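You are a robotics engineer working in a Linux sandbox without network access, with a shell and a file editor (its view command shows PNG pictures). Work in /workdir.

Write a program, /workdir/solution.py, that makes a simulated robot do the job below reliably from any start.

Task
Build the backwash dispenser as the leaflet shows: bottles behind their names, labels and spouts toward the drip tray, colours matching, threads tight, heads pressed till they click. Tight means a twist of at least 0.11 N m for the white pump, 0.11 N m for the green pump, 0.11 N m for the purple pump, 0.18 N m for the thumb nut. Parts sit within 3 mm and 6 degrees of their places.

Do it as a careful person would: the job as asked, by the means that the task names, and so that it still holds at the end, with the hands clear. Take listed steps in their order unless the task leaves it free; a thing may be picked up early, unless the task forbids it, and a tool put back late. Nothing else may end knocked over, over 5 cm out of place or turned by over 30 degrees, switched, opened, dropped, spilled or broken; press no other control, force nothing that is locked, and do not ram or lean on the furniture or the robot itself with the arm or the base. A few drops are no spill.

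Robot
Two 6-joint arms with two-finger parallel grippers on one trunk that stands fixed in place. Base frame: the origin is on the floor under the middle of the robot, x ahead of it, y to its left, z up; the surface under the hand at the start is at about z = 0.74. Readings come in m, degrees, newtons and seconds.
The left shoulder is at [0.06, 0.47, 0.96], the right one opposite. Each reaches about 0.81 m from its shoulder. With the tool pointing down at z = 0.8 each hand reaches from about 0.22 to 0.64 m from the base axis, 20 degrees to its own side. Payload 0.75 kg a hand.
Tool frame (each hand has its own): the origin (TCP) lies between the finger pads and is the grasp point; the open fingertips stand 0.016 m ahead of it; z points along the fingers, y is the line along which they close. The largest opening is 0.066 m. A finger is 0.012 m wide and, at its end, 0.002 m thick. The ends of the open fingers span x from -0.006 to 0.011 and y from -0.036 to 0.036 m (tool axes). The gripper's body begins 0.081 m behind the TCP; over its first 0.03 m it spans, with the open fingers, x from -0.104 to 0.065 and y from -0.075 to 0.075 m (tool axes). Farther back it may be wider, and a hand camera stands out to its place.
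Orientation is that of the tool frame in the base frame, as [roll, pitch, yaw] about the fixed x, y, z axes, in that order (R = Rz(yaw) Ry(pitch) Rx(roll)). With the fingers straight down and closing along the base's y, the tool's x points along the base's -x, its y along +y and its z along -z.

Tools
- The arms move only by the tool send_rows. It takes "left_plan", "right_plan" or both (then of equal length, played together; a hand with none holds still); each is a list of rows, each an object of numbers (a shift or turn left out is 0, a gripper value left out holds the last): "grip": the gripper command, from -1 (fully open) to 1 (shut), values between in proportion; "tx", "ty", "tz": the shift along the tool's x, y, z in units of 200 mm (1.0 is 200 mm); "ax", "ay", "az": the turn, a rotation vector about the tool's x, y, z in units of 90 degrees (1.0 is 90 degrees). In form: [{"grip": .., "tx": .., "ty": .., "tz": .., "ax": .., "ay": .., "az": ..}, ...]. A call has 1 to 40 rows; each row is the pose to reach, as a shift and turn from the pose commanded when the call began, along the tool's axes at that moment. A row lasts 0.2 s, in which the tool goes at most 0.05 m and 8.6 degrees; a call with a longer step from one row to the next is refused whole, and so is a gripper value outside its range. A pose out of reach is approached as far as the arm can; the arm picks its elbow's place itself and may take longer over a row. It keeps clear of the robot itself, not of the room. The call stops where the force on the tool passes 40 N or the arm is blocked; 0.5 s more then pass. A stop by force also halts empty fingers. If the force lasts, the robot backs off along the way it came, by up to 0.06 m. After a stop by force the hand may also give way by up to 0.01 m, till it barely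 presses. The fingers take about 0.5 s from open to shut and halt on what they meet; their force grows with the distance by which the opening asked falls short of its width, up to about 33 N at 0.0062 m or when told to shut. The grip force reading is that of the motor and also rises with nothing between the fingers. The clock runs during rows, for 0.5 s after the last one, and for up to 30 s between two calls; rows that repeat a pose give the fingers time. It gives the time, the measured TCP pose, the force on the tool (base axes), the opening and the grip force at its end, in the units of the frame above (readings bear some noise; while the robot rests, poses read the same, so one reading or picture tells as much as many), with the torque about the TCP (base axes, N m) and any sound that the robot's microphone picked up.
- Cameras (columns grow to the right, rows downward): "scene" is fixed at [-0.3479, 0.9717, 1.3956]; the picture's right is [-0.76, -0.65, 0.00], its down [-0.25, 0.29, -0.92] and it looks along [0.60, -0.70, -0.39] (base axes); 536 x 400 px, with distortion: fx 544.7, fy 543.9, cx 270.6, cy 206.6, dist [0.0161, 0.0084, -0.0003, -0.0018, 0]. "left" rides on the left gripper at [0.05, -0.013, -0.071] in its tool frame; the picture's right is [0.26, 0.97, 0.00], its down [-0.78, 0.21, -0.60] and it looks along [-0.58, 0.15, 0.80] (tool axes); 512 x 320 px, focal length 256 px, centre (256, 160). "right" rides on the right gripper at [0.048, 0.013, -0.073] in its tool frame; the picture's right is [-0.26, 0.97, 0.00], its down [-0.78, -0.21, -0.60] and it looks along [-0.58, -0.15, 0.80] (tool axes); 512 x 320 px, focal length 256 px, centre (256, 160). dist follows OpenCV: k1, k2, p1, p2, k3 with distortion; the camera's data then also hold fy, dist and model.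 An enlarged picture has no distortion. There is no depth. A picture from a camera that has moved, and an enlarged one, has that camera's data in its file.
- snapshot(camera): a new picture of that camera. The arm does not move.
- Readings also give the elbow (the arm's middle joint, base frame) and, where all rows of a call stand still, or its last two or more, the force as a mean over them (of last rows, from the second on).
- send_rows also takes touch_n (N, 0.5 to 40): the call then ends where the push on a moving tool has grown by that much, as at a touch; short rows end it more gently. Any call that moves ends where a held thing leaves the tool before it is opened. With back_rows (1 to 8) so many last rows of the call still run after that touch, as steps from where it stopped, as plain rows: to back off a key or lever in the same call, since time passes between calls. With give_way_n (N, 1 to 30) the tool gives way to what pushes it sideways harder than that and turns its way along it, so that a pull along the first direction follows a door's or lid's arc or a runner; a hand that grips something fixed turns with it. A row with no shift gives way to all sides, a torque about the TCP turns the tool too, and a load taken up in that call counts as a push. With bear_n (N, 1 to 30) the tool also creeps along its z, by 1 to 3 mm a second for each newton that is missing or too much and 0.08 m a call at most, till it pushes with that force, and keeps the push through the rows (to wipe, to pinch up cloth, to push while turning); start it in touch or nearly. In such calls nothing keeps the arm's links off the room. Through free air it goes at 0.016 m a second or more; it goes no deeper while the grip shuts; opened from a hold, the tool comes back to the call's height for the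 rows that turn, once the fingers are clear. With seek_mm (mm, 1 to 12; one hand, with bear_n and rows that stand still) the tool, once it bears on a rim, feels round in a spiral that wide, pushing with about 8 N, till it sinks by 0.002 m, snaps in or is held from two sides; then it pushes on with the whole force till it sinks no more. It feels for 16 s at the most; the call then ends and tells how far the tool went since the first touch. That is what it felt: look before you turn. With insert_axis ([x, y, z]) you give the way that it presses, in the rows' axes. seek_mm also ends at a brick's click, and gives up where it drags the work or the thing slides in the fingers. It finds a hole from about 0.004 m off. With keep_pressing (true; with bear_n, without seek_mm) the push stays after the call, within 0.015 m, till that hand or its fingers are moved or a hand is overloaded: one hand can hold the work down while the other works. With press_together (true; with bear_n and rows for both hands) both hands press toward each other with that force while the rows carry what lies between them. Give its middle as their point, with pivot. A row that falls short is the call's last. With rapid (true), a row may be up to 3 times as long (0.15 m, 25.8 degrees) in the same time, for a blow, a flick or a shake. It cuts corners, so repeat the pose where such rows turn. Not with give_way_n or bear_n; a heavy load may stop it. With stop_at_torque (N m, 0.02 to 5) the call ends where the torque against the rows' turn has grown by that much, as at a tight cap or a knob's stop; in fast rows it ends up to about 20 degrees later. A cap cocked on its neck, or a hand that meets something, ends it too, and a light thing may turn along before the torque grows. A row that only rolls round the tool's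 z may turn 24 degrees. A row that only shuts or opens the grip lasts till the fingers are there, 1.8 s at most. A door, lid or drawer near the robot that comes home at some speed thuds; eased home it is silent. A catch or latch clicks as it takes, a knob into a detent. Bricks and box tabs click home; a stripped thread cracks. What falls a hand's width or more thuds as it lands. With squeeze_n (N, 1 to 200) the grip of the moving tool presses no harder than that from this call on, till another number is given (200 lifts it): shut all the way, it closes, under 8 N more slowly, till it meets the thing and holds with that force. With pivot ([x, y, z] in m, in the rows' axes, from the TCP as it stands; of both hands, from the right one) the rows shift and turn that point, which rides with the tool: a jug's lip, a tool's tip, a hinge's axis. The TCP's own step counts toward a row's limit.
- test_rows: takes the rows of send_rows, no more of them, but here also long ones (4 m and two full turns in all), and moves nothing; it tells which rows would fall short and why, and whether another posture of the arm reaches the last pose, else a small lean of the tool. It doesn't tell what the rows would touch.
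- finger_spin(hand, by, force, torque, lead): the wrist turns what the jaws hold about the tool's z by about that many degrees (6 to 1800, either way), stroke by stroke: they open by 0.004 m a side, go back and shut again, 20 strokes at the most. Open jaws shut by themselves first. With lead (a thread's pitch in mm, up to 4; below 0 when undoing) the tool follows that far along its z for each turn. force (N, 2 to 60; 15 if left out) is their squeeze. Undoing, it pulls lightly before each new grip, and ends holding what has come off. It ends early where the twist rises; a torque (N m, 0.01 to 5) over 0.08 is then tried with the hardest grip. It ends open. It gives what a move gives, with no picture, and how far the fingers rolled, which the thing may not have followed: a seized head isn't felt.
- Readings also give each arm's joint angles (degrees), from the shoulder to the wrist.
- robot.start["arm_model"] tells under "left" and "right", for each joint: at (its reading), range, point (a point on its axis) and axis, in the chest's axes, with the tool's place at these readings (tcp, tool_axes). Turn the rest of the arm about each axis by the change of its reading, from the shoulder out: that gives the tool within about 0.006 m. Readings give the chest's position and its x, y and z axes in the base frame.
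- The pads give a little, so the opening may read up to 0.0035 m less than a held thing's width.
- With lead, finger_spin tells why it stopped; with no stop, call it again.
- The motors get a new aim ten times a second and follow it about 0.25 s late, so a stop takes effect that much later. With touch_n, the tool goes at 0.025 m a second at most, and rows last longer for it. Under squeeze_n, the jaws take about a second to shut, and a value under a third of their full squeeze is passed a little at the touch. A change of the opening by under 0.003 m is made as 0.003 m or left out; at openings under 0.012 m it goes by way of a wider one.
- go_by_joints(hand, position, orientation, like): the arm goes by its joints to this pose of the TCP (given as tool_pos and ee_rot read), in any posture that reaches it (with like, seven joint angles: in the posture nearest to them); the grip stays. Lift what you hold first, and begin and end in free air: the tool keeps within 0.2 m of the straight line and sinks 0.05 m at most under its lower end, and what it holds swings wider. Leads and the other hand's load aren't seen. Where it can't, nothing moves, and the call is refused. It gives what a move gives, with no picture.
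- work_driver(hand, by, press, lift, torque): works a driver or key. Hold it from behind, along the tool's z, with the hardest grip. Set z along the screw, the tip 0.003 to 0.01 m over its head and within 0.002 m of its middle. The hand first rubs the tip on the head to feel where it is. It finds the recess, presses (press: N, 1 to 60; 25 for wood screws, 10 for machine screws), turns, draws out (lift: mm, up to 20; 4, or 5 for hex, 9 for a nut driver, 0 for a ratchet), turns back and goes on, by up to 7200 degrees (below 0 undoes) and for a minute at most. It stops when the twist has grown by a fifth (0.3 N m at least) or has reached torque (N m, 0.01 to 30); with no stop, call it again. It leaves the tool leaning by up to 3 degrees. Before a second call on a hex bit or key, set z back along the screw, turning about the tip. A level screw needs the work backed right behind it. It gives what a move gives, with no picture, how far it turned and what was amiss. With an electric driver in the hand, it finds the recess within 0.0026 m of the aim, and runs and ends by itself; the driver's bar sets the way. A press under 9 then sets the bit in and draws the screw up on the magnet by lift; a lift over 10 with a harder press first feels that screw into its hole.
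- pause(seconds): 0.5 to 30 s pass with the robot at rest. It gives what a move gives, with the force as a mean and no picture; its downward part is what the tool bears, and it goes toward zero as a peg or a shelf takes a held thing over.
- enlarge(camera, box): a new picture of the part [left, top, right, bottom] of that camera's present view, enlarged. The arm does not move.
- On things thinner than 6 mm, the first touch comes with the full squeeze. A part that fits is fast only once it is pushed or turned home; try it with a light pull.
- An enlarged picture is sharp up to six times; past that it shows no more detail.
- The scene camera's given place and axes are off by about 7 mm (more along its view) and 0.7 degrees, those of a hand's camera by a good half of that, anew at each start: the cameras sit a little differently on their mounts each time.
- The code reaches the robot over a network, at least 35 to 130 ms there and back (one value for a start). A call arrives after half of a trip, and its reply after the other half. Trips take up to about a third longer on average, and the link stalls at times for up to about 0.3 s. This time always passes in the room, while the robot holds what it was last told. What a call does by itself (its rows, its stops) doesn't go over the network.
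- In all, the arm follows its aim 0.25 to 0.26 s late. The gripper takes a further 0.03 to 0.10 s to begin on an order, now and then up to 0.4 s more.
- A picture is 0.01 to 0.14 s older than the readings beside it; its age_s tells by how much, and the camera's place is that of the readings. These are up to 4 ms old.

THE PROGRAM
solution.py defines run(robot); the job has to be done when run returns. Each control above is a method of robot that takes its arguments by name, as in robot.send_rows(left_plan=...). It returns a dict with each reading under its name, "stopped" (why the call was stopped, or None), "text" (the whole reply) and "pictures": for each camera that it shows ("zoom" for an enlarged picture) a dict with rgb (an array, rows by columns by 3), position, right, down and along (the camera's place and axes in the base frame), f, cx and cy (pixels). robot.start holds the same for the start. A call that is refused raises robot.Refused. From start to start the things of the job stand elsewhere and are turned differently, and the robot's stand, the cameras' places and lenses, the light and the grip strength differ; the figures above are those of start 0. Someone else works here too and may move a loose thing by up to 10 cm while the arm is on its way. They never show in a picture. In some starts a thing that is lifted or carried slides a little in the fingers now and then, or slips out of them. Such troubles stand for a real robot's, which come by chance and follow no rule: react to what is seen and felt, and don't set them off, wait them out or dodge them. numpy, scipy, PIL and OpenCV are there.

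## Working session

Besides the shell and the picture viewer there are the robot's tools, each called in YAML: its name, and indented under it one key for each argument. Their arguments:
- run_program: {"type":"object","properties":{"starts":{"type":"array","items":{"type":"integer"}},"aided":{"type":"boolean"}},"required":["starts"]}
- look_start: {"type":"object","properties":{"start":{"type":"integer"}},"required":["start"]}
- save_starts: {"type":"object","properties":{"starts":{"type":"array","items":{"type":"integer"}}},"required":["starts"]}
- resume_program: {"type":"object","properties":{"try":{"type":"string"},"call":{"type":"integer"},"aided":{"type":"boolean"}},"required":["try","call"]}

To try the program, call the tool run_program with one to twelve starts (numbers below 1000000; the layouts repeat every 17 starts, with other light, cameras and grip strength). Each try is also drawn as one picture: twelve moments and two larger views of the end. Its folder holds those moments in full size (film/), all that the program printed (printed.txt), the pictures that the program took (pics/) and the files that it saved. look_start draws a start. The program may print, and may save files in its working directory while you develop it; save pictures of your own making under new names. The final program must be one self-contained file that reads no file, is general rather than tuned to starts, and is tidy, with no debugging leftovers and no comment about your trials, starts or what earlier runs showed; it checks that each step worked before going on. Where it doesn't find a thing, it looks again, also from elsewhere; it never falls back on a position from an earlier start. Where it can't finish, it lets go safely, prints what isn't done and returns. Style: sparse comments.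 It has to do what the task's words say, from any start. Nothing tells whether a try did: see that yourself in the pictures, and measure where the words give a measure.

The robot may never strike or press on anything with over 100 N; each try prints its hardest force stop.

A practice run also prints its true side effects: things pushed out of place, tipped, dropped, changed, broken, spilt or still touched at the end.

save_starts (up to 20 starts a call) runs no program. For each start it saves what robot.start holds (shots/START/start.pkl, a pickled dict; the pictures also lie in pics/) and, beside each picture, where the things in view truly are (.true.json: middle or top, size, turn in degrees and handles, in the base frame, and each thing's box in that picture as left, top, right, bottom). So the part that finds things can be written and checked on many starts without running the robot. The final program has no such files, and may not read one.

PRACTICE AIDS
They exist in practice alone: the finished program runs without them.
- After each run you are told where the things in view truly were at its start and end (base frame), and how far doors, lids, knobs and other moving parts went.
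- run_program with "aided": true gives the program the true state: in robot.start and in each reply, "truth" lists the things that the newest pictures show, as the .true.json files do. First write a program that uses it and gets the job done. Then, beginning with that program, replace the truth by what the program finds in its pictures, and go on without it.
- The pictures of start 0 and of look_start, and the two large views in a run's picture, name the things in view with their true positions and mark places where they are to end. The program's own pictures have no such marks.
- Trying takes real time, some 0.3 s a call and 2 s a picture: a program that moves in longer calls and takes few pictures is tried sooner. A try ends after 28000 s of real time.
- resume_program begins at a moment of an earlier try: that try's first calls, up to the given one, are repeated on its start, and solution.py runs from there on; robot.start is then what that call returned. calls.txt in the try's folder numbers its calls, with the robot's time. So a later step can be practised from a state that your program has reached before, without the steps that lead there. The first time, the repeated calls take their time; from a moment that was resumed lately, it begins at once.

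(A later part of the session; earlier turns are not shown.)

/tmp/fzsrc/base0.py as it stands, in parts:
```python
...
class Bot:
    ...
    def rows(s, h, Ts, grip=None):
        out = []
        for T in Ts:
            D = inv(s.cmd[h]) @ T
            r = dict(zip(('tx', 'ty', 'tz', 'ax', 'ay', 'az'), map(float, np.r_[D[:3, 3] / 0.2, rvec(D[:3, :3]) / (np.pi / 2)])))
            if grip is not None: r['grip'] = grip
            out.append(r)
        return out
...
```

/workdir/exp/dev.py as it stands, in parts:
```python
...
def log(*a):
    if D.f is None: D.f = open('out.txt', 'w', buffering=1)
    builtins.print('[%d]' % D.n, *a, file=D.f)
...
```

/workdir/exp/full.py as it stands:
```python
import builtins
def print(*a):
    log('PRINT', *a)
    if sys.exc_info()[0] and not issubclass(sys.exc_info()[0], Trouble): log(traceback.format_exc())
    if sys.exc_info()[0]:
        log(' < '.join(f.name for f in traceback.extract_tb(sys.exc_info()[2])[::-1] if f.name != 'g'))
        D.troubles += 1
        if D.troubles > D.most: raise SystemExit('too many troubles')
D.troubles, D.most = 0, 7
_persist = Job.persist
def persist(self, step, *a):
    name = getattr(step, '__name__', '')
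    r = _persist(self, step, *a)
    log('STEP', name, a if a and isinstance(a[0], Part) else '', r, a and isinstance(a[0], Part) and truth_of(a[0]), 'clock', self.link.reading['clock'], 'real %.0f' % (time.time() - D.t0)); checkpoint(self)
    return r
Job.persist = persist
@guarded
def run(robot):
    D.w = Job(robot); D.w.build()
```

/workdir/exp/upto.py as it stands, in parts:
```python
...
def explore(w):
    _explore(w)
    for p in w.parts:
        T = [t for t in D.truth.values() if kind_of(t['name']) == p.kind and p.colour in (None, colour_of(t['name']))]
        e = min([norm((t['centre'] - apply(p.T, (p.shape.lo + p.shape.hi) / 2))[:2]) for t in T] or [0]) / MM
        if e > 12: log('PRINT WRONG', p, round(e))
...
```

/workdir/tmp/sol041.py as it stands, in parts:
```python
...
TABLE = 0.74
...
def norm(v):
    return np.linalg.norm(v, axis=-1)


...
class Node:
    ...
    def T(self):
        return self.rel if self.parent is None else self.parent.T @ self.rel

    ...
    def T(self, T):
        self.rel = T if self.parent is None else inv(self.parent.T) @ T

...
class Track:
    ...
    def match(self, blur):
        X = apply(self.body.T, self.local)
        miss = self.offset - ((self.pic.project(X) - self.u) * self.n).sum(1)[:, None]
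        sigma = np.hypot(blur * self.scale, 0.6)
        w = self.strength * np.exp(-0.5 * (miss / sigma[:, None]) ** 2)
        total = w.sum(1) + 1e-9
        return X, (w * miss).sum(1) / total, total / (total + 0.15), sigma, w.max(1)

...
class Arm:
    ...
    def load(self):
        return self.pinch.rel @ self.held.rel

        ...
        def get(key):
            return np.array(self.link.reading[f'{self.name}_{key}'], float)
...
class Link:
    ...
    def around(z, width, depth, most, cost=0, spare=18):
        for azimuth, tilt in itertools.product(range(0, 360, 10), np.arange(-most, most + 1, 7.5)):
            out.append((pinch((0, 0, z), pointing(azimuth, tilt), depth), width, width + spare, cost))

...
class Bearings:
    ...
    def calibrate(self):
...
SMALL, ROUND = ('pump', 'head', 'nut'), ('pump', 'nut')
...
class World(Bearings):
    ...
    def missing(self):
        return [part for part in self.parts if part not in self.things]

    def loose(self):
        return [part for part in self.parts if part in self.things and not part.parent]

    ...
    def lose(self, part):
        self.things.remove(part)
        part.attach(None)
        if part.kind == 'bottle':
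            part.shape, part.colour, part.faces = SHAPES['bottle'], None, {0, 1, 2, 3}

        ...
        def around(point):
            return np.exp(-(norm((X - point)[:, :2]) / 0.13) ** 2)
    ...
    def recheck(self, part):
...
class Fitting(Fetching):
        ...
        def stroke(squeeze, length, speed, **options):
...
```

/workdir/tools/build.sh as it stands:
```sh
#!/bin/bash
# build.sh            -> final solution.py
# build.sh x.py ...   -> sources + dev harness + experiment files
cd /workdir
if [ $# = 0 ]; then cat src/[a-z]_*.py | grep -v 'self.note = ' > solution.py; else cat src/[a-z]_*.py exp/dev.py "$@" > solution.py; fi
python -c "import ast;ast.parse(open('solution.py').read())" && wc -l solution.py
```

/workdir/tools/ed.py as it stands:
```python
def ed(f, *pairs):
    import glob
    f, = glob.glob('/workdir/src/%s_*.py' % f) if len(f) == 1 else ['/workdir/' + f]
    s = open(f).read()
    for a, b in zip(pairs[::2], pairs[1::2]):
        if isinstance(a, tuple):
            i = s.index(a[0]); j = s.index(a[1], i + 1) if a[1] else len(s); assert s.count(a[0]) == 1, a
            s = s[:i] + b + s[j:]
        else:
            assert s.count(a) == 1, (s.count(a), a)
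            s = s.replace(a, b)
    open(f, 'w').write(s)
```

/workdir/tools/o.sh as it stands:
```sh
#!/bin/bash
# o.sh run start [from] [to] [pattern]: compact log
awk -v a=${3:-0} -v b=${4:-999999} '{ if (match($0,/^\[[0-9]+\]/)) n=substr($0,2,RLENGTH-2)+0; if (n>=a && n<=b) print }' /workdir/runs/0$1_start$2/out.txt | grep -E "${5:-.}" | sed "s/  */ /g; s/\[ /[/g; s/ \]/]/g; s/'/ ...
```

```bash
cd /workdir && W=100 tools/o.sh 42 165 930 1000 "stroke"; cat > tmp/m57.py <<'EOF'
import pickle,sys,numpy as np
np.set_printoptions(precision=1,suppress=True,linewidth=200)
L=pickle.load(open('/workdir/runs/%03d_start%s/log.pkl'%(int(sys.argv[1]),sys.argv[2]),'rb'))['calls']
for c in L:
    if int(sys.argv[3])<=c['n']<=int(sys.argv[4]) and c['cmd']:
        a=list(c['cmd'])[0]; print(c['n'],{k:v for k,v in c['opt'].items() if 'plan' not in k},len(c['cmd'][a]),np.array(c[a+'_tool_pos'])*1000,'c-q',c['cmd'][a][-1]-c['q'][a],'F',c[a+'_contact_force'],'T',c[a+'_wrist_torque'],'g %.1f %.0f'%(c[a+'_finger_gap']*1000,c[a+'_grasp_force']))
EOF
python tmp/m57.py 42 165 988 1050; cat tools/tr.py
```

```text
[930] stroke -70 0.08 False tz 0.06 went -69 [35.7 -128.1 118.5] 26.9
[935] stroke -70 0.08 False tz 0.10 went -69 [35.7 -128.1 118.3] 26.9
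[940] stroke -70 0.08 False tz 0.09 went -69 [35.7 -128.2 118.1] 26.7
[947] stroke -70 0.08 False tz 0.09 went -69 [35.6 -128.2 118.] 26.7
[954] stroke -70 0.08 False tz 0.03 went -69 [35.6 -128.2 117.7] 26.7
[959] stroke -70 0.08 False tz 0.07 went -69 [35.6 -128.2 117.6] 26.9
[964] stroke -70 0.08 False tz 0.07 went -69 [35.6 -128.2 117.4] 26.9
[969] stroke -70 0.08 False tz 0.10 went -69 [35.6 -128.2 117.4] 26.9
[975] stroke -70 0.08 False tz 0.06 went -69 [35.6 -128.2 117.2] 26.7
[980] stroke -70 0.08 False tz 0.09 went -69 [35.6 -128.2 117.] 26.9
[985] stroke -70 0.08 False tz 0.00 went -69 [35.6 -128.3 116.8] 26.7
[990] stroke -70 0.08 False tz 0.05 went -69 [35.6 -128.3 116.6] 26.9
[995] stroke -70 0.08 False tz 0.08 went -69 [35.5 -128.3 116.4] 27.099999999999998
[1000] stroke -70 0.08 True tz -0.04 went -24 [35.5 -128.3 116.3] 27.4
989 {'squeeze_n': 10} 1 [593.7 -49.8 877.5] c-q [-0.2 -0.5  0.8  0.2 -0.9 -0.3] F [-6.3, -2.5, 2.4] T [0.05, -0.1, 0.04] g 27.1 8
990 {'stop_at_torque': 0.08} 12 [588.6 -44.8 877. ] c-q [ 0.5  0.3 -0.6 -0.8  0.4  1.1] F [-3.9, -5.6, -0.2] T [0.11, 0.04, 0.05] g 26.9 8
991 {'squeeze_n': 200} 1 [588.5 -45.1 877.3] c-q [ 0.5  0.2 -0.3 -0.9 -0.   1.1] F [-4.5, -6.2, 0.5] T [0.02, -0.05, 0.07] g 35.7 0
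992 {} 12 [593.1 -50.1 877.7] c-q [-0.2 -0.5  0.8  0.3 -1.2 -0.5] F [-2.7, -1.4, 0.1] T [-0.03, 0.07, 0.03] g 35.7 0
994 {'squeeze_n': 10} 1 [593.5 -50.2 877.5] c-q [-0.1 -0.4  0.5 -0.2 -0.9  0.1] F [0.5, -1.6, 2.8] T [-0.08, 0.07, 0.04] g 27.1 9
995 {'stop_at_torque': 0.08} 12 [587.5 -44.9 876.5] c-q [ 0.6  0.5 -0.8 -0.7  0.3  1.2] F [-2.5, -4.4, -0.2] T [-0.03, -0.03, 0.08] g 27.1 8
996 {'squeeze_n': 200} 1 [587. -44. 877.] c-q [ 0.5  0.5 -0.9 -0.3  0.3  0.3] F [-2.4, -2.4, 0.4] T [-0.06, 0.03, -0.01] g 36.1 0
997 {} 12 [593.6 -50.4 877.5] c-q [-0.2 -0.4  0.6  0.5 -1.  -0.8] F [-4.8, -3.1, 0.7] T [-0.04, -0.01, -0.04] g 36.1 0
999 {'squeeze_n': 10} 1 [593.8 -49.5 877.5] c-q [-0.2 -0.6  0.8  0.1 -1.1 -0.2] F [-4.7, -1.9, -0.4] T [0.04, -0.06, 0.0] g 27.4 8
1000 {'stop_at_torque': 0.08} 12 [591.  -49.5 877.3] c-q [ 11.7   6.8 -13.3 -63.1  19.5  94.2] F [-2.8, -1.4, -2.0] T [0.07, -0.08, -0.04] g 27.4 9
1001 {'squeeze_n': 200} 1 [590.6 -49.  877.6] c-q [ 0.  -0.8  0.3 -0.8 -0.6  0.5] F [-2.9, -2.6, 0.2] T [0.03, -0.04, -0.03] g 36.3 0
1002 {} 6 [595.3 -50.6 875.4] c-q [-0.2 -0.7  0.8  0.2 -0.8 -0.8] F [-5.8, -2.9, 1.1] T [-0.04, 0.01, -0.05] g 36.3 0
1004 {} 1 [594.6 -49.3 877.4] c-q [-0.2 -1.1  1.5  0.3 -1.1 -0.6] F [-7.1, -3.8, 0.3] T [-0.02, -0.06, -0.02] g 36.3 0
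1005 {'squeeze_n': 200} 1 [594.1 -48.9 877.5] c-q [-0.1 -1.3  1.9  0.2 -1.6 -0.5] F [-6.1, -3.4, 0.2] T [-0.07, -0.14, -0.04] g 26.9 31
1006 {} 16 [591.1 -50.  877.9] c-q [ 0.7 -2.   1.3 -1.8 -1.   2.3] F [7.2, 4.4, -1.5] T [-0.11, 0.09, 0.15] g 26.2 31
1007 {'squeeze_n': 200} 1 [590.4 -50.3 877.1] c-q [ 0.7 -2.   1.3 -1.7 -1.3  2. ] F [3.7, 3.1, -1.6] T [0.02, -0.06, -0.01] g 36.1 0
1008 {} 6 [591.8 -49.  876.8] c-q [-0.3 -0.8  0.8  0.  -0.9 -0.3] F [-7.0, -2.8, 0.8] T [0.01, -0.02, -0.03] g 36.1 0
1010 {} 1 [594.5 -50.  878.1] c-q [-0.1 -1.1  1.5 -0.3 -1.5  0.1] F [-6.8, -2.9, 0.6] T [0.02, -0.04, 0.02] g 36.1 0
1011 {'squeeze_n': 200} 1 [594.2 -49.8 877.9] c-q [-0.2 -1.2  1.6 -0.1 -1.6  0. ] F [-6.2, -4.6, 2.0] T [0.03, -0.04, 0.12] g 26.5 31
1012 {} 15 [591.  -50.2 878.2] c-q [ 0.5 -2.   1.4 -0.7 -1.2  1.1] F [4.5, 1.9, -0.9] T [0.04, 0.09, 0.34] g 26.2 31
1013 {'squeeze_n': 200} 1 [590.6 -49.2 878.3] c-q [ 0.4 -2.1  1.4 -0.7 -1.   1. ] F [5.3, 2.9, -1.3] T [-0.06, 0.05, 0.03] g 36.1 0
1014 {} 6 [593.3 -50.3 877.2] c-q [-0.3 -0.8  0.7  0.1 -0.7 -0.5] F [-5.7, -2.4, -0.1] T [-0.03, 0.01, -0.08] g 36.1 0
1016 {'squeeze_n': 200} 1 [593.6 -50.1 877.3] c-q [-0.2 -1.2  1.6  0.4 -1.5 -0.5] F [-4.1, -2.6, -0.8] T [-0.07, 0.08, -0.02] g 26.5 31
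1017 {} 15 [591.4 -49.4 877.7] c-q [ 0.5 -2.1  1.4 -1.9 -1.2  2.4] F [4.5, 4.3, -2.1] T [0.03, 0.06, 0.22] g 26.2 31
1018 {'squeeze_n': 200} 1 [591.6 -50.  876.8] c-q [ 0.5 -2.1  1.1 -1.4 -0.8  1.5] F [5.7, 3.2, -1.4] T [-0.04, 0.01, 0.02] g 36.3 0
1019 {} 6 [593.7 -51.  877.8] c-q [-0.2 -0.8  0.9  0.2 -1.1 -0.5] F [-5.9, -3.2, 0.2] T [0.01, -0.02, -0.03] g 36.3 0
1021 {'squeeze_n': 200} 1 [594.1 -50.1 878.5] c-q [-0.2 -1.   1.3 -0.  -1.3 -0.3] F [-0.3, -0.4, 3.9] T [-0.1, 0.16, 0.12] g 26.2 31
1022 {} 16 [592.5 -48.3 878.8] c-q [ 0.5 -2.2  1.8 -1.  -1.3  1.3] F [7.4, 4.5, -0.5] T [-0.05, 0.06, 0.14] g 26.5 31
1023 {'squeeze_n': 200} 1 [591.6 -48.9 877.7] c-q [ 0.5 -2.1  1.5 -1.  -1.2  1. ] F [4.5, 3.0, -0.9] T [0.03, -0.06, 0.03] g 36.3 0
1024 {} 6 [594.7 -49.6 877.6] c-q [-0.2 -1.1  1.4  0.3 -1.3 -0.9] F [-6.5, -2.5, 0.1] T [-0.04, 0.02, -0.05] g 36.3 0
1026 {'squeeze_n': 10} 1 [594.2 -48.8 878.4] c-q [-0.2 -1.1  1.6  0.2 -1.5 -0.4] F [-4.8, -1.7, 0.9] T [0.01, -0.02, 0.03] g 26.7 9
1027 {'stop_at_torque': 0.08} 12 [593.5 -50.1 877.9] c-q [ 16.6   0.1  -0.8 -80.6   1.  125. ] F [-4.4, -3.5, -1.2] T [-0.04, 0.01, -0.07] g 26.9 10
1028 {'squeeze_n': 200} 1 [593.7 -49.6 880. ] c-q [ 0.1 -1.   1.  -0.3 -1.3  0.2] F [-5.8, -1.8, 0.3] T [0.02, -0.05, -0.02] g 35.9 0
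1029 {} 1 [593.9 -49.4 875.1] c-q [-0.2 -0.6  0.4 -0.6 -0.7  0.5] F [-6.1, -3.0, -1.0] T [0.04, 0.0, -0.03] g 35.9 0
1031 {} 1 [593.5 -48.8 876.5] c-q [-0.2 -0.8  0.8 -0.8 -1.1  0.7] F [-6.2, -3.3, -0.1] T [0.07, -0.07, -0.01] g 35.9 0
1032 {'squeeze_n': 200} 1 [594.1 -49.3 876.3] c-q [-0.2 -0.8  0.9 -0.6 -1.1  0.6] F [-5.6, -1.7, -0.1] T [0.06, -0.16, -0.05] g 26.2 30
1033 {} 16 [591.8 -49.1 876.1] c-q [ 0.5 -2.1  1.2 -2.1 -1.   2.3] F [6.8, 3.2, -1.6] T [-0.01, -0.01, 0.13] g 26.5 31
1034 {'squeeze_n': 200} 1 [591.8 -49.1 876.1] c-q [ 0.5 -2.1  1.2 -1.9 -0.9  2.1] F [4.8, 3.1, -2.1] T [-0.01, -0.01, 0.08] g 36.6 0
1035 {} 6 [594.7 -50.7 876.7] c-q [-0.2 -0.8  0.8 -0.5 -1.  -0.1] F [-5.7, -2.7, 1.2] T [-0.03, -0.02, -0.05] g 36.6 0
1037 {'squeeze_n': 200} 1 [594.2 -50.4 876.8] c-q [-0.2 -0.8  0.9 -0.5 -1.2  0. ] F [-2.7, -2.3, 1.8] T [0.01, 0.25, -0.08] g 26.2 31
1038 {} 15 [591.1 -50.2 877. ] c-q [ 0.6 -2.   1.2 -1.6 -1.2  1.9] F [6.5, 3.1, -2.3] T [0.02, 0.06, 0.15] g 26.5 30
1039 {'squeeze_n': 200} 1 [590.8 -49.8 876.9] c-q [ 0.5 -2.1  1.3 -1.3 -1.3  1.4] F [4.9, 2.9, -1.4] T [0.02, 0.0, 0.04] g 36.6 0
1040 {} 6 [594.  -49.6 878.6] c-q [-0.1 -1.1  1.7 -0.4 -1.7 -0. ] F [-5.9, -2.2, 0.9] T [0.0, 0.0, -0.04] g 36.6 0
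1042 {'squeeze_n': 200} 1 [594.2 -49.5 878.7] c-q [-0.1 -1.1  1.6 -0.7 -1.6  0.3] F [-0.5, -0.4, 4.8] T [-0.1, 0.23, 0.08] g 26.2 31
1043 {} 16 [590.7 -50.6 878.7] c-q [ 0.6 -2.   1.4 -1.9 -1.3  2.1] F [4.1, 1.7, 0.0] T [0.02, 0.12, 0.13] g 26.7 31
1044 {'squeeze_n': 200} 1 [590.3 -50.1 878.8] c-q [ 0.5 -2.   1.4 -2.  -1.4  2.2] F [5.2, 2.1, -1.4] T [-0.07, 0.06, 0.01] g 36.6 0
1045 {} 6 [593.5 -50.6 876.1] c-q [-0.2 -1.1  1.3 -0.4 -1.4  0. ] F [-6.4, -3.6, 1.0] T [-0.01, -0.03, -0.05] g 36.6 0
1047 {'squeeze_n': 200} 1 [593.8 -50.6 876. ] c-q [-0.1 -1.1  1.4 -0.6 -1.5  0.3] F [-7.4, -2.1, 1.2] T [-0.01, 0.0, -0.08] g 26.2 30
1048 {} 15 [590.  -51.5 876.4] c-q [ 0.6 -2.1  1.1 -2.1 -1.5  2.7] F [4.0, 2.0, -1.7] T [-0.02, 0.11, 0.18] g 26.7 31
1049 {'squeeze_n': 200} 1 [590.1 -51.  876.8] c-q [ 0.6 -2.   1.  -2.  -1.2  2.7] F [4.9, 3.1, -1.3] T [-0.06, 0.04, 0.05] g 36.6 0
1050 {} 6 [593.9 -50.7 876.9] c-q [-0.1 -1.2  1.4 -0.4 -1.5 -0. ] F [-5.8, -2.8, 0.7] T [0.0, -0.01, -0.02] g 36.6 0
"""tr.py run start name [from to]: changes of a thing's truth over the pictures"""
import pickle,glob,sys,numpy as np
r,s,name=sys.argv[1:4]; a,b=(map(int,sys.argv[4:6]) if len(sys.argv)>4 else (0,1e9)); last=None; ln=0
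for f in sorted(glob.glob('/workdir/runs/0%s_start%s/p?????w.pkl'%(r,s))):
    n=int(f[-10:-5])
    if not a<=n<=b: continue
    for t in pickle.load(open(f,'rb'))['truth'] or []:
        if t['name']==name:
            v=np.r_[t['centre'],t['yaw']/1000]
            if last is None or np.abs(v-last).max()>0.0025: print('%d..%d'%(ln,n),t['centre'],t['yaw'],t['tilt']); last=v
            ln=n
```

```bash
cd /workdir && cat > tmp/m58.py <<'EOF'
import glob,re,sys,numpy as np,pickle
R=[]
for f in sorted(glob.glob('/workdir/runs/0%s_start*/out.txt'%sys.argv[2])):
    cur=None; L=None
    for l in open(f):
        m=re.match(r'\[(\d+)\] wrench \((\w+ )?(nut|pump), (\w+), .lean (\d+)., np.int64\((\d+)',l)
        if m: cur=[m[3],int(m[5]),int(m[6]),m[4][0],f.split('/')[-2].replace('_start','/')[1:],[],[]]; R.append(cur)
        m=re.match(r'\[(\d+)\] stroke -\d+ None \w+ tz (\S+)',l)
        if m:
            L=L or {c['n']:c for c in pickle.load(open(f[:-7]+'log.pkl','rb'))['calls']}; n=int(m[1]); a=list(L[n]['cmd'])[0]
            cur[5].append(float(m[2])); cur[6].append((L[n][a+'_grasp_force'],L[n][a+'_finger_gap']*1000,L.get(n+1,L[n])[a+'_wrist_torque'][2]))
R=[r for r in R if r[0]==sys.argv[1] and r[5]]
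for lean in sorted({r[1] for r in R}):
    S=[r for r in R if r[1]==lean]
    print(lean,len(S),'mean %.2f'%np.mean([np.mean(r[5]) for r in S]),np.mean([np.mean(r[6],0) for r in S],0).round(2),' '.join('%.0f/%d'%(100*np.mean(r[5]),len(r[5])) for r in S))
for r in R:
    if len(r[5])>3: print(r[1:6],np.mean(r[6],0).round(2))
EOF
python tmp/m58.py nut '3[2-8]'; python tmp/m58.py pump '3[2-8]' | cut -c1-220
```

```text
Traceback (most recent call last):
  File "/workdir/tmp/m58.py", line 11, in <module>
    cur[5].append(float(m[2])); cur[6].append((L[n][a+'_grasp_force'],L[n][a+'_finger_gap']*1000,L.get(n+1,L[n])[a+'_wrist_torque'][2]))
    ~~~^^^
TypeError: 'NoneType' object is not subscriptable
Traceback (most recent call last):
  File "/workdir/tmp/m58.py", line 11, in <module>
    cur[5].append(float(m[2])); cur[6].append((L[n][a+'_grasp_force'],L[n][a+'_finger_gap']*1000,L.get(n+1,L[n])[a+'_wrist_torque'][2]))
    ~~~^^^
TypeError: 'NoneType' object is not subscriptable
```

```bash
cd /workdir && grep -h wrench runs/032_start89/out.txt runs/038_start153/out.txt | cut -c1-80 | sed -n '1p;6p'; python tmp/m58.py nut '3[3-8]'; python tmp/m58.py pump '3[3-8]' | cut -c1-220
```

```text
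[532] wrench (nut, left, 'lean 35', np.int64(100), array([-45.,  53.,  46.,  34.
[1105] wrench (white pump, left, 'lean 45', np.int64(80), array([-50.,  53.,  49Traceback (most recent call last):
  File "/workdir/tmp/m58.py", line 11, in <module>
    cur[5].append(float(m[2])); cur[6].append((L[n][a+'_grasp_force'],L[n][a+'_finger_gap']*1000,L.get(n+1,L[n])[a+'_wrist_torque'][2]))
    ~~~^^^
TypeError: 'NoneType' object is not subscriptable
Traceback (most recent call last):
  File "/workdir/tmp/m58.py", line 11, in <module>
    cur[5].append(float(m[2])); cur[6].append((L[n][a+'_grasp_force'],L[n][a+'_finger_gap']*1000,L.get(n+1,L[n])[a+'_wrist_torque'][2]))
    ~~~^^^
TypeError: 'NoneType' object is not subscriptable
```

```bash
cd /workdir && grep -h wrench runs/038_start153/out.txt | cut -c1-80 | sed -n '1p;3p'; sed -i "s/np.int64\\\\((\\\\d+)/(?:np.int64\\\\()?(\\\\d+)/; s/        if m:\$/        if m and cur:/" tmp/m58.py; python tmp/m58.py nut '3[3-8]'; python tmp/m58.py pump '3[3-8]' | cut -c1-220
```

```text
[629] wrench (nut, left, 'lean 25', np.int64(125), array([-43.,  50.,  48.,  27.
[982] wrench (green pump, left, 'lean 45', np.int64(60), array([-49.,  58.,  39.
0 18 mean 0.34 [31.62 26.61  0.04] 38/2 38/2 34/2 37/2 26/3 19/5 52/2 28/2 29/2 34/2 38/2 40/2 35/2 21/5 39/2 38/2 24/9 40/2
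5 5 mean 0.34 [31.99 26.64  0.04] 40/2 38/2 38/2 22/4 31/2
10 11 mean 0.33 [3.107e+01 2.653e+01 3.000e-02] 24/7 47/2 39/2 20/11 36/2 23/7 39/2 22/6 36/2 30/2 43/2
15 7 mean 0.27 [3.118e+01 2.737e+01 2.000e-02] 34/3 17/12 30/3 34/3 23/4 31/2 17/12
20 5 mean 0.31 [32.92 27.62  0.04] 48/2 29/3 25/7 24/3 30/3
25 15 mean 0.37 [31.18 26.94  0.04] 36/2 29/3 36/2 33/3 47/2 40/2 43/2 50/2 36/2 30/3 23/4 27/3 50/2 52/2 22/6
30 6 mean 0.29 [29.81 27.16  0.03] 22/7 25/3 47/2 17/13 42/2 22/10
35 10 mean 0.31 [3.161e+01 2.765e+01 1.000e-02] 34/2 33/3 29/3 32/3 35/3 34/2 20/5 25/3 42/2 26/6
40 12 mean 0.26 [3.151e+01 2.783e+01 2.000e-02] 22/3 21/9 29/3 26/4 28/3 24/3 28/3 40/2 22/7 19/8 33/3 27/3
45 8 mean 0.27 [2.910e+01 2.831e+01 1.000e-02] 27/3 22/3 31/3 21/4 27/3 27/3 38/3 23/3
[10, 150, 'l', '33/104', [0.35, 0.1, 0.26, 0.22, 0.25, 0.25, 0.28]] [33.03 26.67  0.05]
[15, 150, 'l', '33/114', [0.28, 0.12, 0.17, 0.13, 0.15, 0.1, 0.14, 0.22, 0.16, 0.21, 0.17, 0.24]] [30.94 26.7  -0.  ]
[40, 80, 'r', '33/115', [0.1, 0.18, 0.26, 0.25, 0.24, 0.29, 0.22, 0.29, 0.05]] [3.219e+01 2.730e+01 1.000e-02]
[30, 115, 'r', '33/118', [0.1, 0.23, 0.29, 0.26, 0.26, 0.31, 0.06]] [3.181e+01 2.761e+01 3.000e-02]
[40, 110, 'l', '34/123', [0.16, 0.26, 0.31, 0.3]] [3.30e+01 2.68e+01 2.00e-02]
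[10, 145, 'l', '34/131', [0.27, 0.26, 0.14, 0.18, 0.18, 0.15, 0.18, 0.16, 0.24, 0.2, 0.27]] [ 2.399e+01  2.675e+01 -1.000e-02]
[45, 80, 'r', '34/131', [0.18, 0.27, 0.32, 0.08]] [23.98 28.08 -0.  ]
[0, 150, 'l', '34/134', [0.01, 0.14, 0.28, 0.23, 0.27]] [2.418e+01 2.692e+01 2.000e-02]
[10, 150, 'l', '36/138', [0.28, 0.13, 0.26, 0.23, 0.2, 0.25, 0.27]] [32.91 26.76  0.04]
[15, 150, 'r', '36/140', [0.37, 0.19, 0.29, 0.08]] [3.275e+01 2.815e+01 1.000e-02]
[0, 150, 'r', '36/142', [0.32, 0.21, 0.14, 0.08, 0.3]] [3.284e+01 2.636e+01 2.000e-02]
[5, 150, 'l', '36/143', [0.09, 0.27, 0.24, 0.27]] [31.08 26.83  0.05]
[10, 150, 'l', '36/144', [0.3, 0.23, 0.14, 0.18, 0.2, 0.27]] [ 3.307e+01  2.650e+01 -2.000e-02]
[40, 55, 'r', '36/144', [0.19, 0.23, 0.33, 0.17, 0.26, 0.28, 0.07]] [32.9  27.53  0.04]
[40, 110, 'r', '37/145', [0.34, 0.22, 0.13, 0.11, 0.19, 0.2, 0.29, 0.01]] [2.589e+01 2.740e+01 2.000e-02]
[30, 75, 'r', '37/146', [0.27, 0.22, 0.18, 0.15, 0.12, 0.14, 0.19, 0.13, 0.18, 0.18, 0.21, 0.2, 0.09]] [2.415e+01 2.717e+01 2.000e-02]
[25, 100, 'r', '37/147', [0.23, 0.3, 0.31, 0.07]] [26.9  28.2   0.03]
[15, 150, 'l', '37/148', [0.33, 0.22, 0.13, 0.12, 0.13, 0.11, 0.18, 0.14, 0.14, 0.15, 0.18, 0.16]] [ 3.104e+01  2.665e+01 -1.000e-02]
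[35, 70, 'r', '37/149', [0.14, 0.18, 0.32, 0.32, 0.05]] [ 3.016e+01  2.800e+01 -1.000e-02]
[20, 140, 'l', '37/150', [0.32, 0.2, 0.26, 0.24, 0.21, 0.22, 0.3]] [33.01 26.56  0.05]
[0, 150, 'r', '37/159', [0.37, 0.19, 0.15, 0.21, 0.19, 0.22, 0.25, 0.26, 0.29]] [32.9  26.58  0.04]
[35, 100, 'l', '38/157', [0.33, 0.16, 0.24, 0.25, 0.26, 0.29]] [3.273e+01 2.660e+01 3.000e-02]
[25, 140, 'r', '38/160', [0.15, 0.27, 0.26, 0.26, 0.32, 0.08]] [28.95 27.62  0.05]
[30, 120, 'r', '38/169', [0.34, 0.14, 0.25, 0.24, 0.24, 0.26, 0.22, 0.24, 0.28, 0.03]] [32.93 27.17  0.04]
25 5 mean 0.40 [2.416e+01 3.259e+01 1.000e-02] 60/2 27/3 46/2 40/2 28/3
30 11 mean 0.43 [22.23 32.46  0.04] 54/2 45/2 24/2 40/2 46/2 32/2 51/2 47/2 38/2 48/2 45/2
35 27 mean 0.35 [2.335e+01 3.251e+01 2.000e-02] 31/3 44/2 18/7 21/3 44/2 40/2 45/2 29/3 52/2 42/2 43/3 40/2 28/3 19/3 38/3 44/2 28/3 22/3 57/2 46/2 49/2 20/3 17/3 28/3 15/4 40/2 44/2
40 49 mean 0.33 [2.431e+01 3.246e+01 1.000e-02] 28/3 26/4 20/3 37/2 27/3 34/2 38/3 25/3 50/2 32/3 38/2 29/3 32/2 20/6 32/3 32/3 22/3 32/3 48/2 31/3 27/3 18/3 42/2 48/2 27/3 36/3 31/3 31/3 34/3 26/3 42/3 38/3 46/2 30/3 38
45 28 mean 0.25 [2.477e+01 3.246e+01 1.000e-02] 28/3 21/4 30/3 25/3 24/4 30/3 21/3 22/4 22/3 33/2 15/8 23/3 16/7 21/5 20/3 30/3 34/3 15/3 22/3 26/3 25/3 32/3 32/3 20/3 32/3 38/2 38/3 19/3
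50 1 mean 0.30 [2.397e+01 3.267e+01 1.000e-02] 30/3
[40, 80, 'l', '33/104', [0.42, 0.19, 0.42, 0.02]] [2.395e+01 3.242e+01 1.000e-02]
[35, 120, 'r', '33/105', [0.17, 0.19, 0.25, 0.17, 0.15, 0.25, 0.08]] [2.380e+01 3.249e+01 1.000e-02]
[45, 60, 'r', '33/115', [0.22, 0.19, 0.38, 0.04]] [2.650e+01 3.278e+01 1.000e-02]
[45, 60, 'r', '34/119', [0.08, 0.38, 0.42, 0.07]] [2.322e+01 3.220e+01 2.000e-02]
[40, 80, 'l', '34/129', [0.19, 0.14, 0.26, 0.17, 0.35, 0.09]] [ 2.710e+01  3.267e+01 -1.000e-02]
[45, 60, 'r', '34/129', [0.31, 0.13, 0.3, 0.12]] [26.98 32.55  0.  ]
[45, 60, 'r', '35/132', [0.09, 0.17, 0.1, 0.07, 0.16, 0.25, 0.28, 0.09]] [2.444e+01 3.254e+01 2.000e-02]
[45, 55, 'l', '36/136', [0.18, 0.14, 0.13, 0.19, 0.25, 0.23, 0.03]] [2.450e+01 3.254e+01 2.000e-02]
[45, 60, 'r', '36/136', [0.06, 0.12, 0.39, 0.4, 0.07]] [ 2.294e+01  3.210e+01 -2.000e-02]
[35, 110, 'r', '38/160', [0.12, 0.25, 0.23, 0.01]] [2.408e+01 3.262e+01 2.000e-02]
```

```bash
cd /workdir && cat > tmp/m59.py <<'EOF'
import glob,re,sys,numpy as np,pickle
for rs in sys.argv[2:]:
    r,s=rs.split('/'); d='/workdir/runs/0%s_start%s/'%(r,s); W=sorted(int(f[-10:-5]) for f in glob.glob(d+'p?????w.pkl')); rows=[]; kind=None
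    def yaw(n):
        p=pickle.load(open(d+'p%05dw.pkl'%n,'rb')); T=[t for t in p['truth'] or [] if t['name'].endswith(kind) and np.linalg.norm(t['centre'][:2]-P)<.025]
        return T[0]['yaw'] if T else None
    for l in open(d+'out.txt'):
        m=re.match(r'\[(\d+)\] wrench \((\w+ )?(nut|pump)',l)
        if m: kind=m[3]; rows=[]
        m=re.match(r'\[(\d+)\] stroke -\d+ (None \w+|0.08 True) tz (\S+)',l)
        if m and kind==sys.argv[1]:
            n=int(m[1]); b=max(k for k in W if k<n); P=pickle.load(open(d+'p%05dw.pkl'%b,'rb'))['H'][:2,3]
            y0=yaw(b); y1=next((y for y in (yaw(k) for k in W if k>n) if y is not None),None)
            rows.append('%s%s:%s'%('L' if 'True' in m[2] else '',m[3],'?' if None in (y0,y1) else '%d'%((y0-y1+180)%360-180)))
        if 'STEP screw' in l and rows: print(rs,' '.join(rows),'final',y1); rows=[]
EOF
python tmp/m59.py nut 42/165 37/148 37/146 37/159 38/169 38/157 38/153 38/154 34/131 33/114
```

```text
42/165 L-0.11:96 0.34:15 0.37:1 final 117.0
42/165 L-0.04:3 0.15:8 0.34:2 0.22:1 0.14:4 L-0.07:0 0.13:1 0.15:1 0.13:0 0.18:1 L-0.03:0 0.16:1 0.17:0 0.21:0 0.26:? final None
37/148 L-0.18:137 0.33:8 0.22:2 0.13:4 0.12:1 L-0.05:0 0.13:1 0.11:1 0.18:0 0.14:1 L-0.06:0 0.14:0 0.15:0 0.18:1 0.16:0 final 104.0
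37/148 L-0.07:27 0.39:15 0.39:1 final 113.0
37/146 L-0.12:0 0.35:6 0.27:2 final 123.0
37/146 L-0.18:5 0.27:6 0.22:2 0.18:6 0.15:1 L-0.09:0 0.12:0 0.14:1 0.19:0 0.13:1 L-0.01:0 0.18:1 0.18:0 0.21:0 0.20:1 final 129.0
37/159 L-0.15:23 0.58:20 0.43:1 final -21.0
37/159 L-0.12:11 0.37:13 0.19:3 0.15:6 0.21:1 L-0.10:0 0.19:1 0.22:1 0.25:0 0.26:1 L-0.11:0 0.29:1 final 11.0
38/169 L-0.07:80 0.38:13 0.45:0 final -16.0
38/169 L-0.17:109 0.34:7 0.14:3 0.25:8 0.24:1 L-0.02:0 0.24:0 0.26:1 0.22:0 0.24:1 L-0.04:0 0.28:0 final 26.0
38/157 L-0.04:75 0.33:9 0.16:6 0.24:4 0.25:1 L-0.04:0 0.26:0 0.29:1 final -172.0
38/157 L-0.11:39 0.43:16 0.41:0 final 144.0
38/153 L-0.22:83 0.49:20 0.56:1 final -173.0
38/153 L-0.05:42 0.47:12 0.46:1 final -137.0
38/154 L-0.15:145 0.36:17 0.45:4 final 154.0
38/154 L-0.06:39 0.53:15 0.51:1 final -75.0
34/131 L-0.16:83 0.27:5 0.26:3 0.14:3 0.18:3 L-0.10:0 0.18:1 0.15:1 0.18:0 0.16:1 L-0.03:0 0.24:0 0.20:1 0.27:1 final 97.0
34/131 L-0.08:30 0.18:12 0.27:7 0.32:1 final 40.0
33/114 L-0.11:139 0.28:7 0.12:4 0.17:4 0.13:1 L-0.05:0 0.15:0 0.10:1 0.14:1 0.22:0 L-0.10:0 0.16:1 0.21:0 0.17:1 0.24:0 final 101.0
33/114 L-0.02:1 0.28:9 0.31:0 final 51.0
```

```bash
cd /workdir && cat > tmp/ed55.py <<'EOF'
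from ed import ed
ed('h', "for part in [p for p in self.loose() if p.kind in SMALL and (view > 10 or p in self.rough)]:\n                    if not self.recheck(part):",
        "for part in [p for p in self.loose() if view > 10 or p in self.rough]:\n                    if self.missing() and not self.recheck(part):",
   "(0.3 if part.kind in SMALL else 0.12)", "(0.3 if part.kind in ('grid', *SMALL) else 0.12)",
   """    def explore(self):
        self.calibrate()""", """    def explore(self):
        for part in self.loose():
            self.lose(part)
        self.calibrate()""")
ed('k', """                for _ in range(4):
                    if sorted(twists)[-2] < torque:
                        twists.append(stroke(squeeze, 25, 0.25)[1])""",
"""                # The twist felt at their end depends on where the knurl then is.
                for length in (25, 25, 11, 18, 32):
                    if sorted(twists)[-2] < torque:
                        twists.append(stroke(squeeze, length, 0.25)[1])""")
EOF
PYTHONPATH=tools python tmp/ed55.py; grep -n "self.floor" src/*.py | cut -c1-150
```

```text
src/f_plan.py:82:        self.bounds, self.floor, self.known = bounds, floor, {}
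src/f_plan.py:92:        return np.minimum([shape.distance(X).min() if len(X) else far, min(walls), lo[2] - self.floor], far) / MM
src/g_world.py:25:        self.bench, self.floor, self.bounds = self.stand.T, TABLE + 0.13, (-0.55, 0.7)
src/g_world.py:41:        return Space(bodies + ([self.other(arm).body, self.other(arm).fingers] if arm else []), self.bounds, self.floor)
src/g_world.py:68:        keep = (strain(Q) < 4) & (H[:, 2, 3] > self.floor + 0.04)
src/h_find.py:197:                self.floor = TABLE
src/h_find.py:201:            self.floor = TABLE + (0.13 if any(part.shape.hi[2] > 0.1 for part in missing) else 0.06)
```

```bash
cd /workdir && cat > tmp/ed56.py <<'EOF'
from ed import ed
ed('h', """                        weights += around(part.middle)
""", """                        weights, self.floor = weights + around(part.middle), TABLE + 0.13
""")
EOF
PYTHONPATH=tools python tmp/ed56.py; tools/build.sh exp/spies.py exp/full.py
```

```text
2971 solution.py
```

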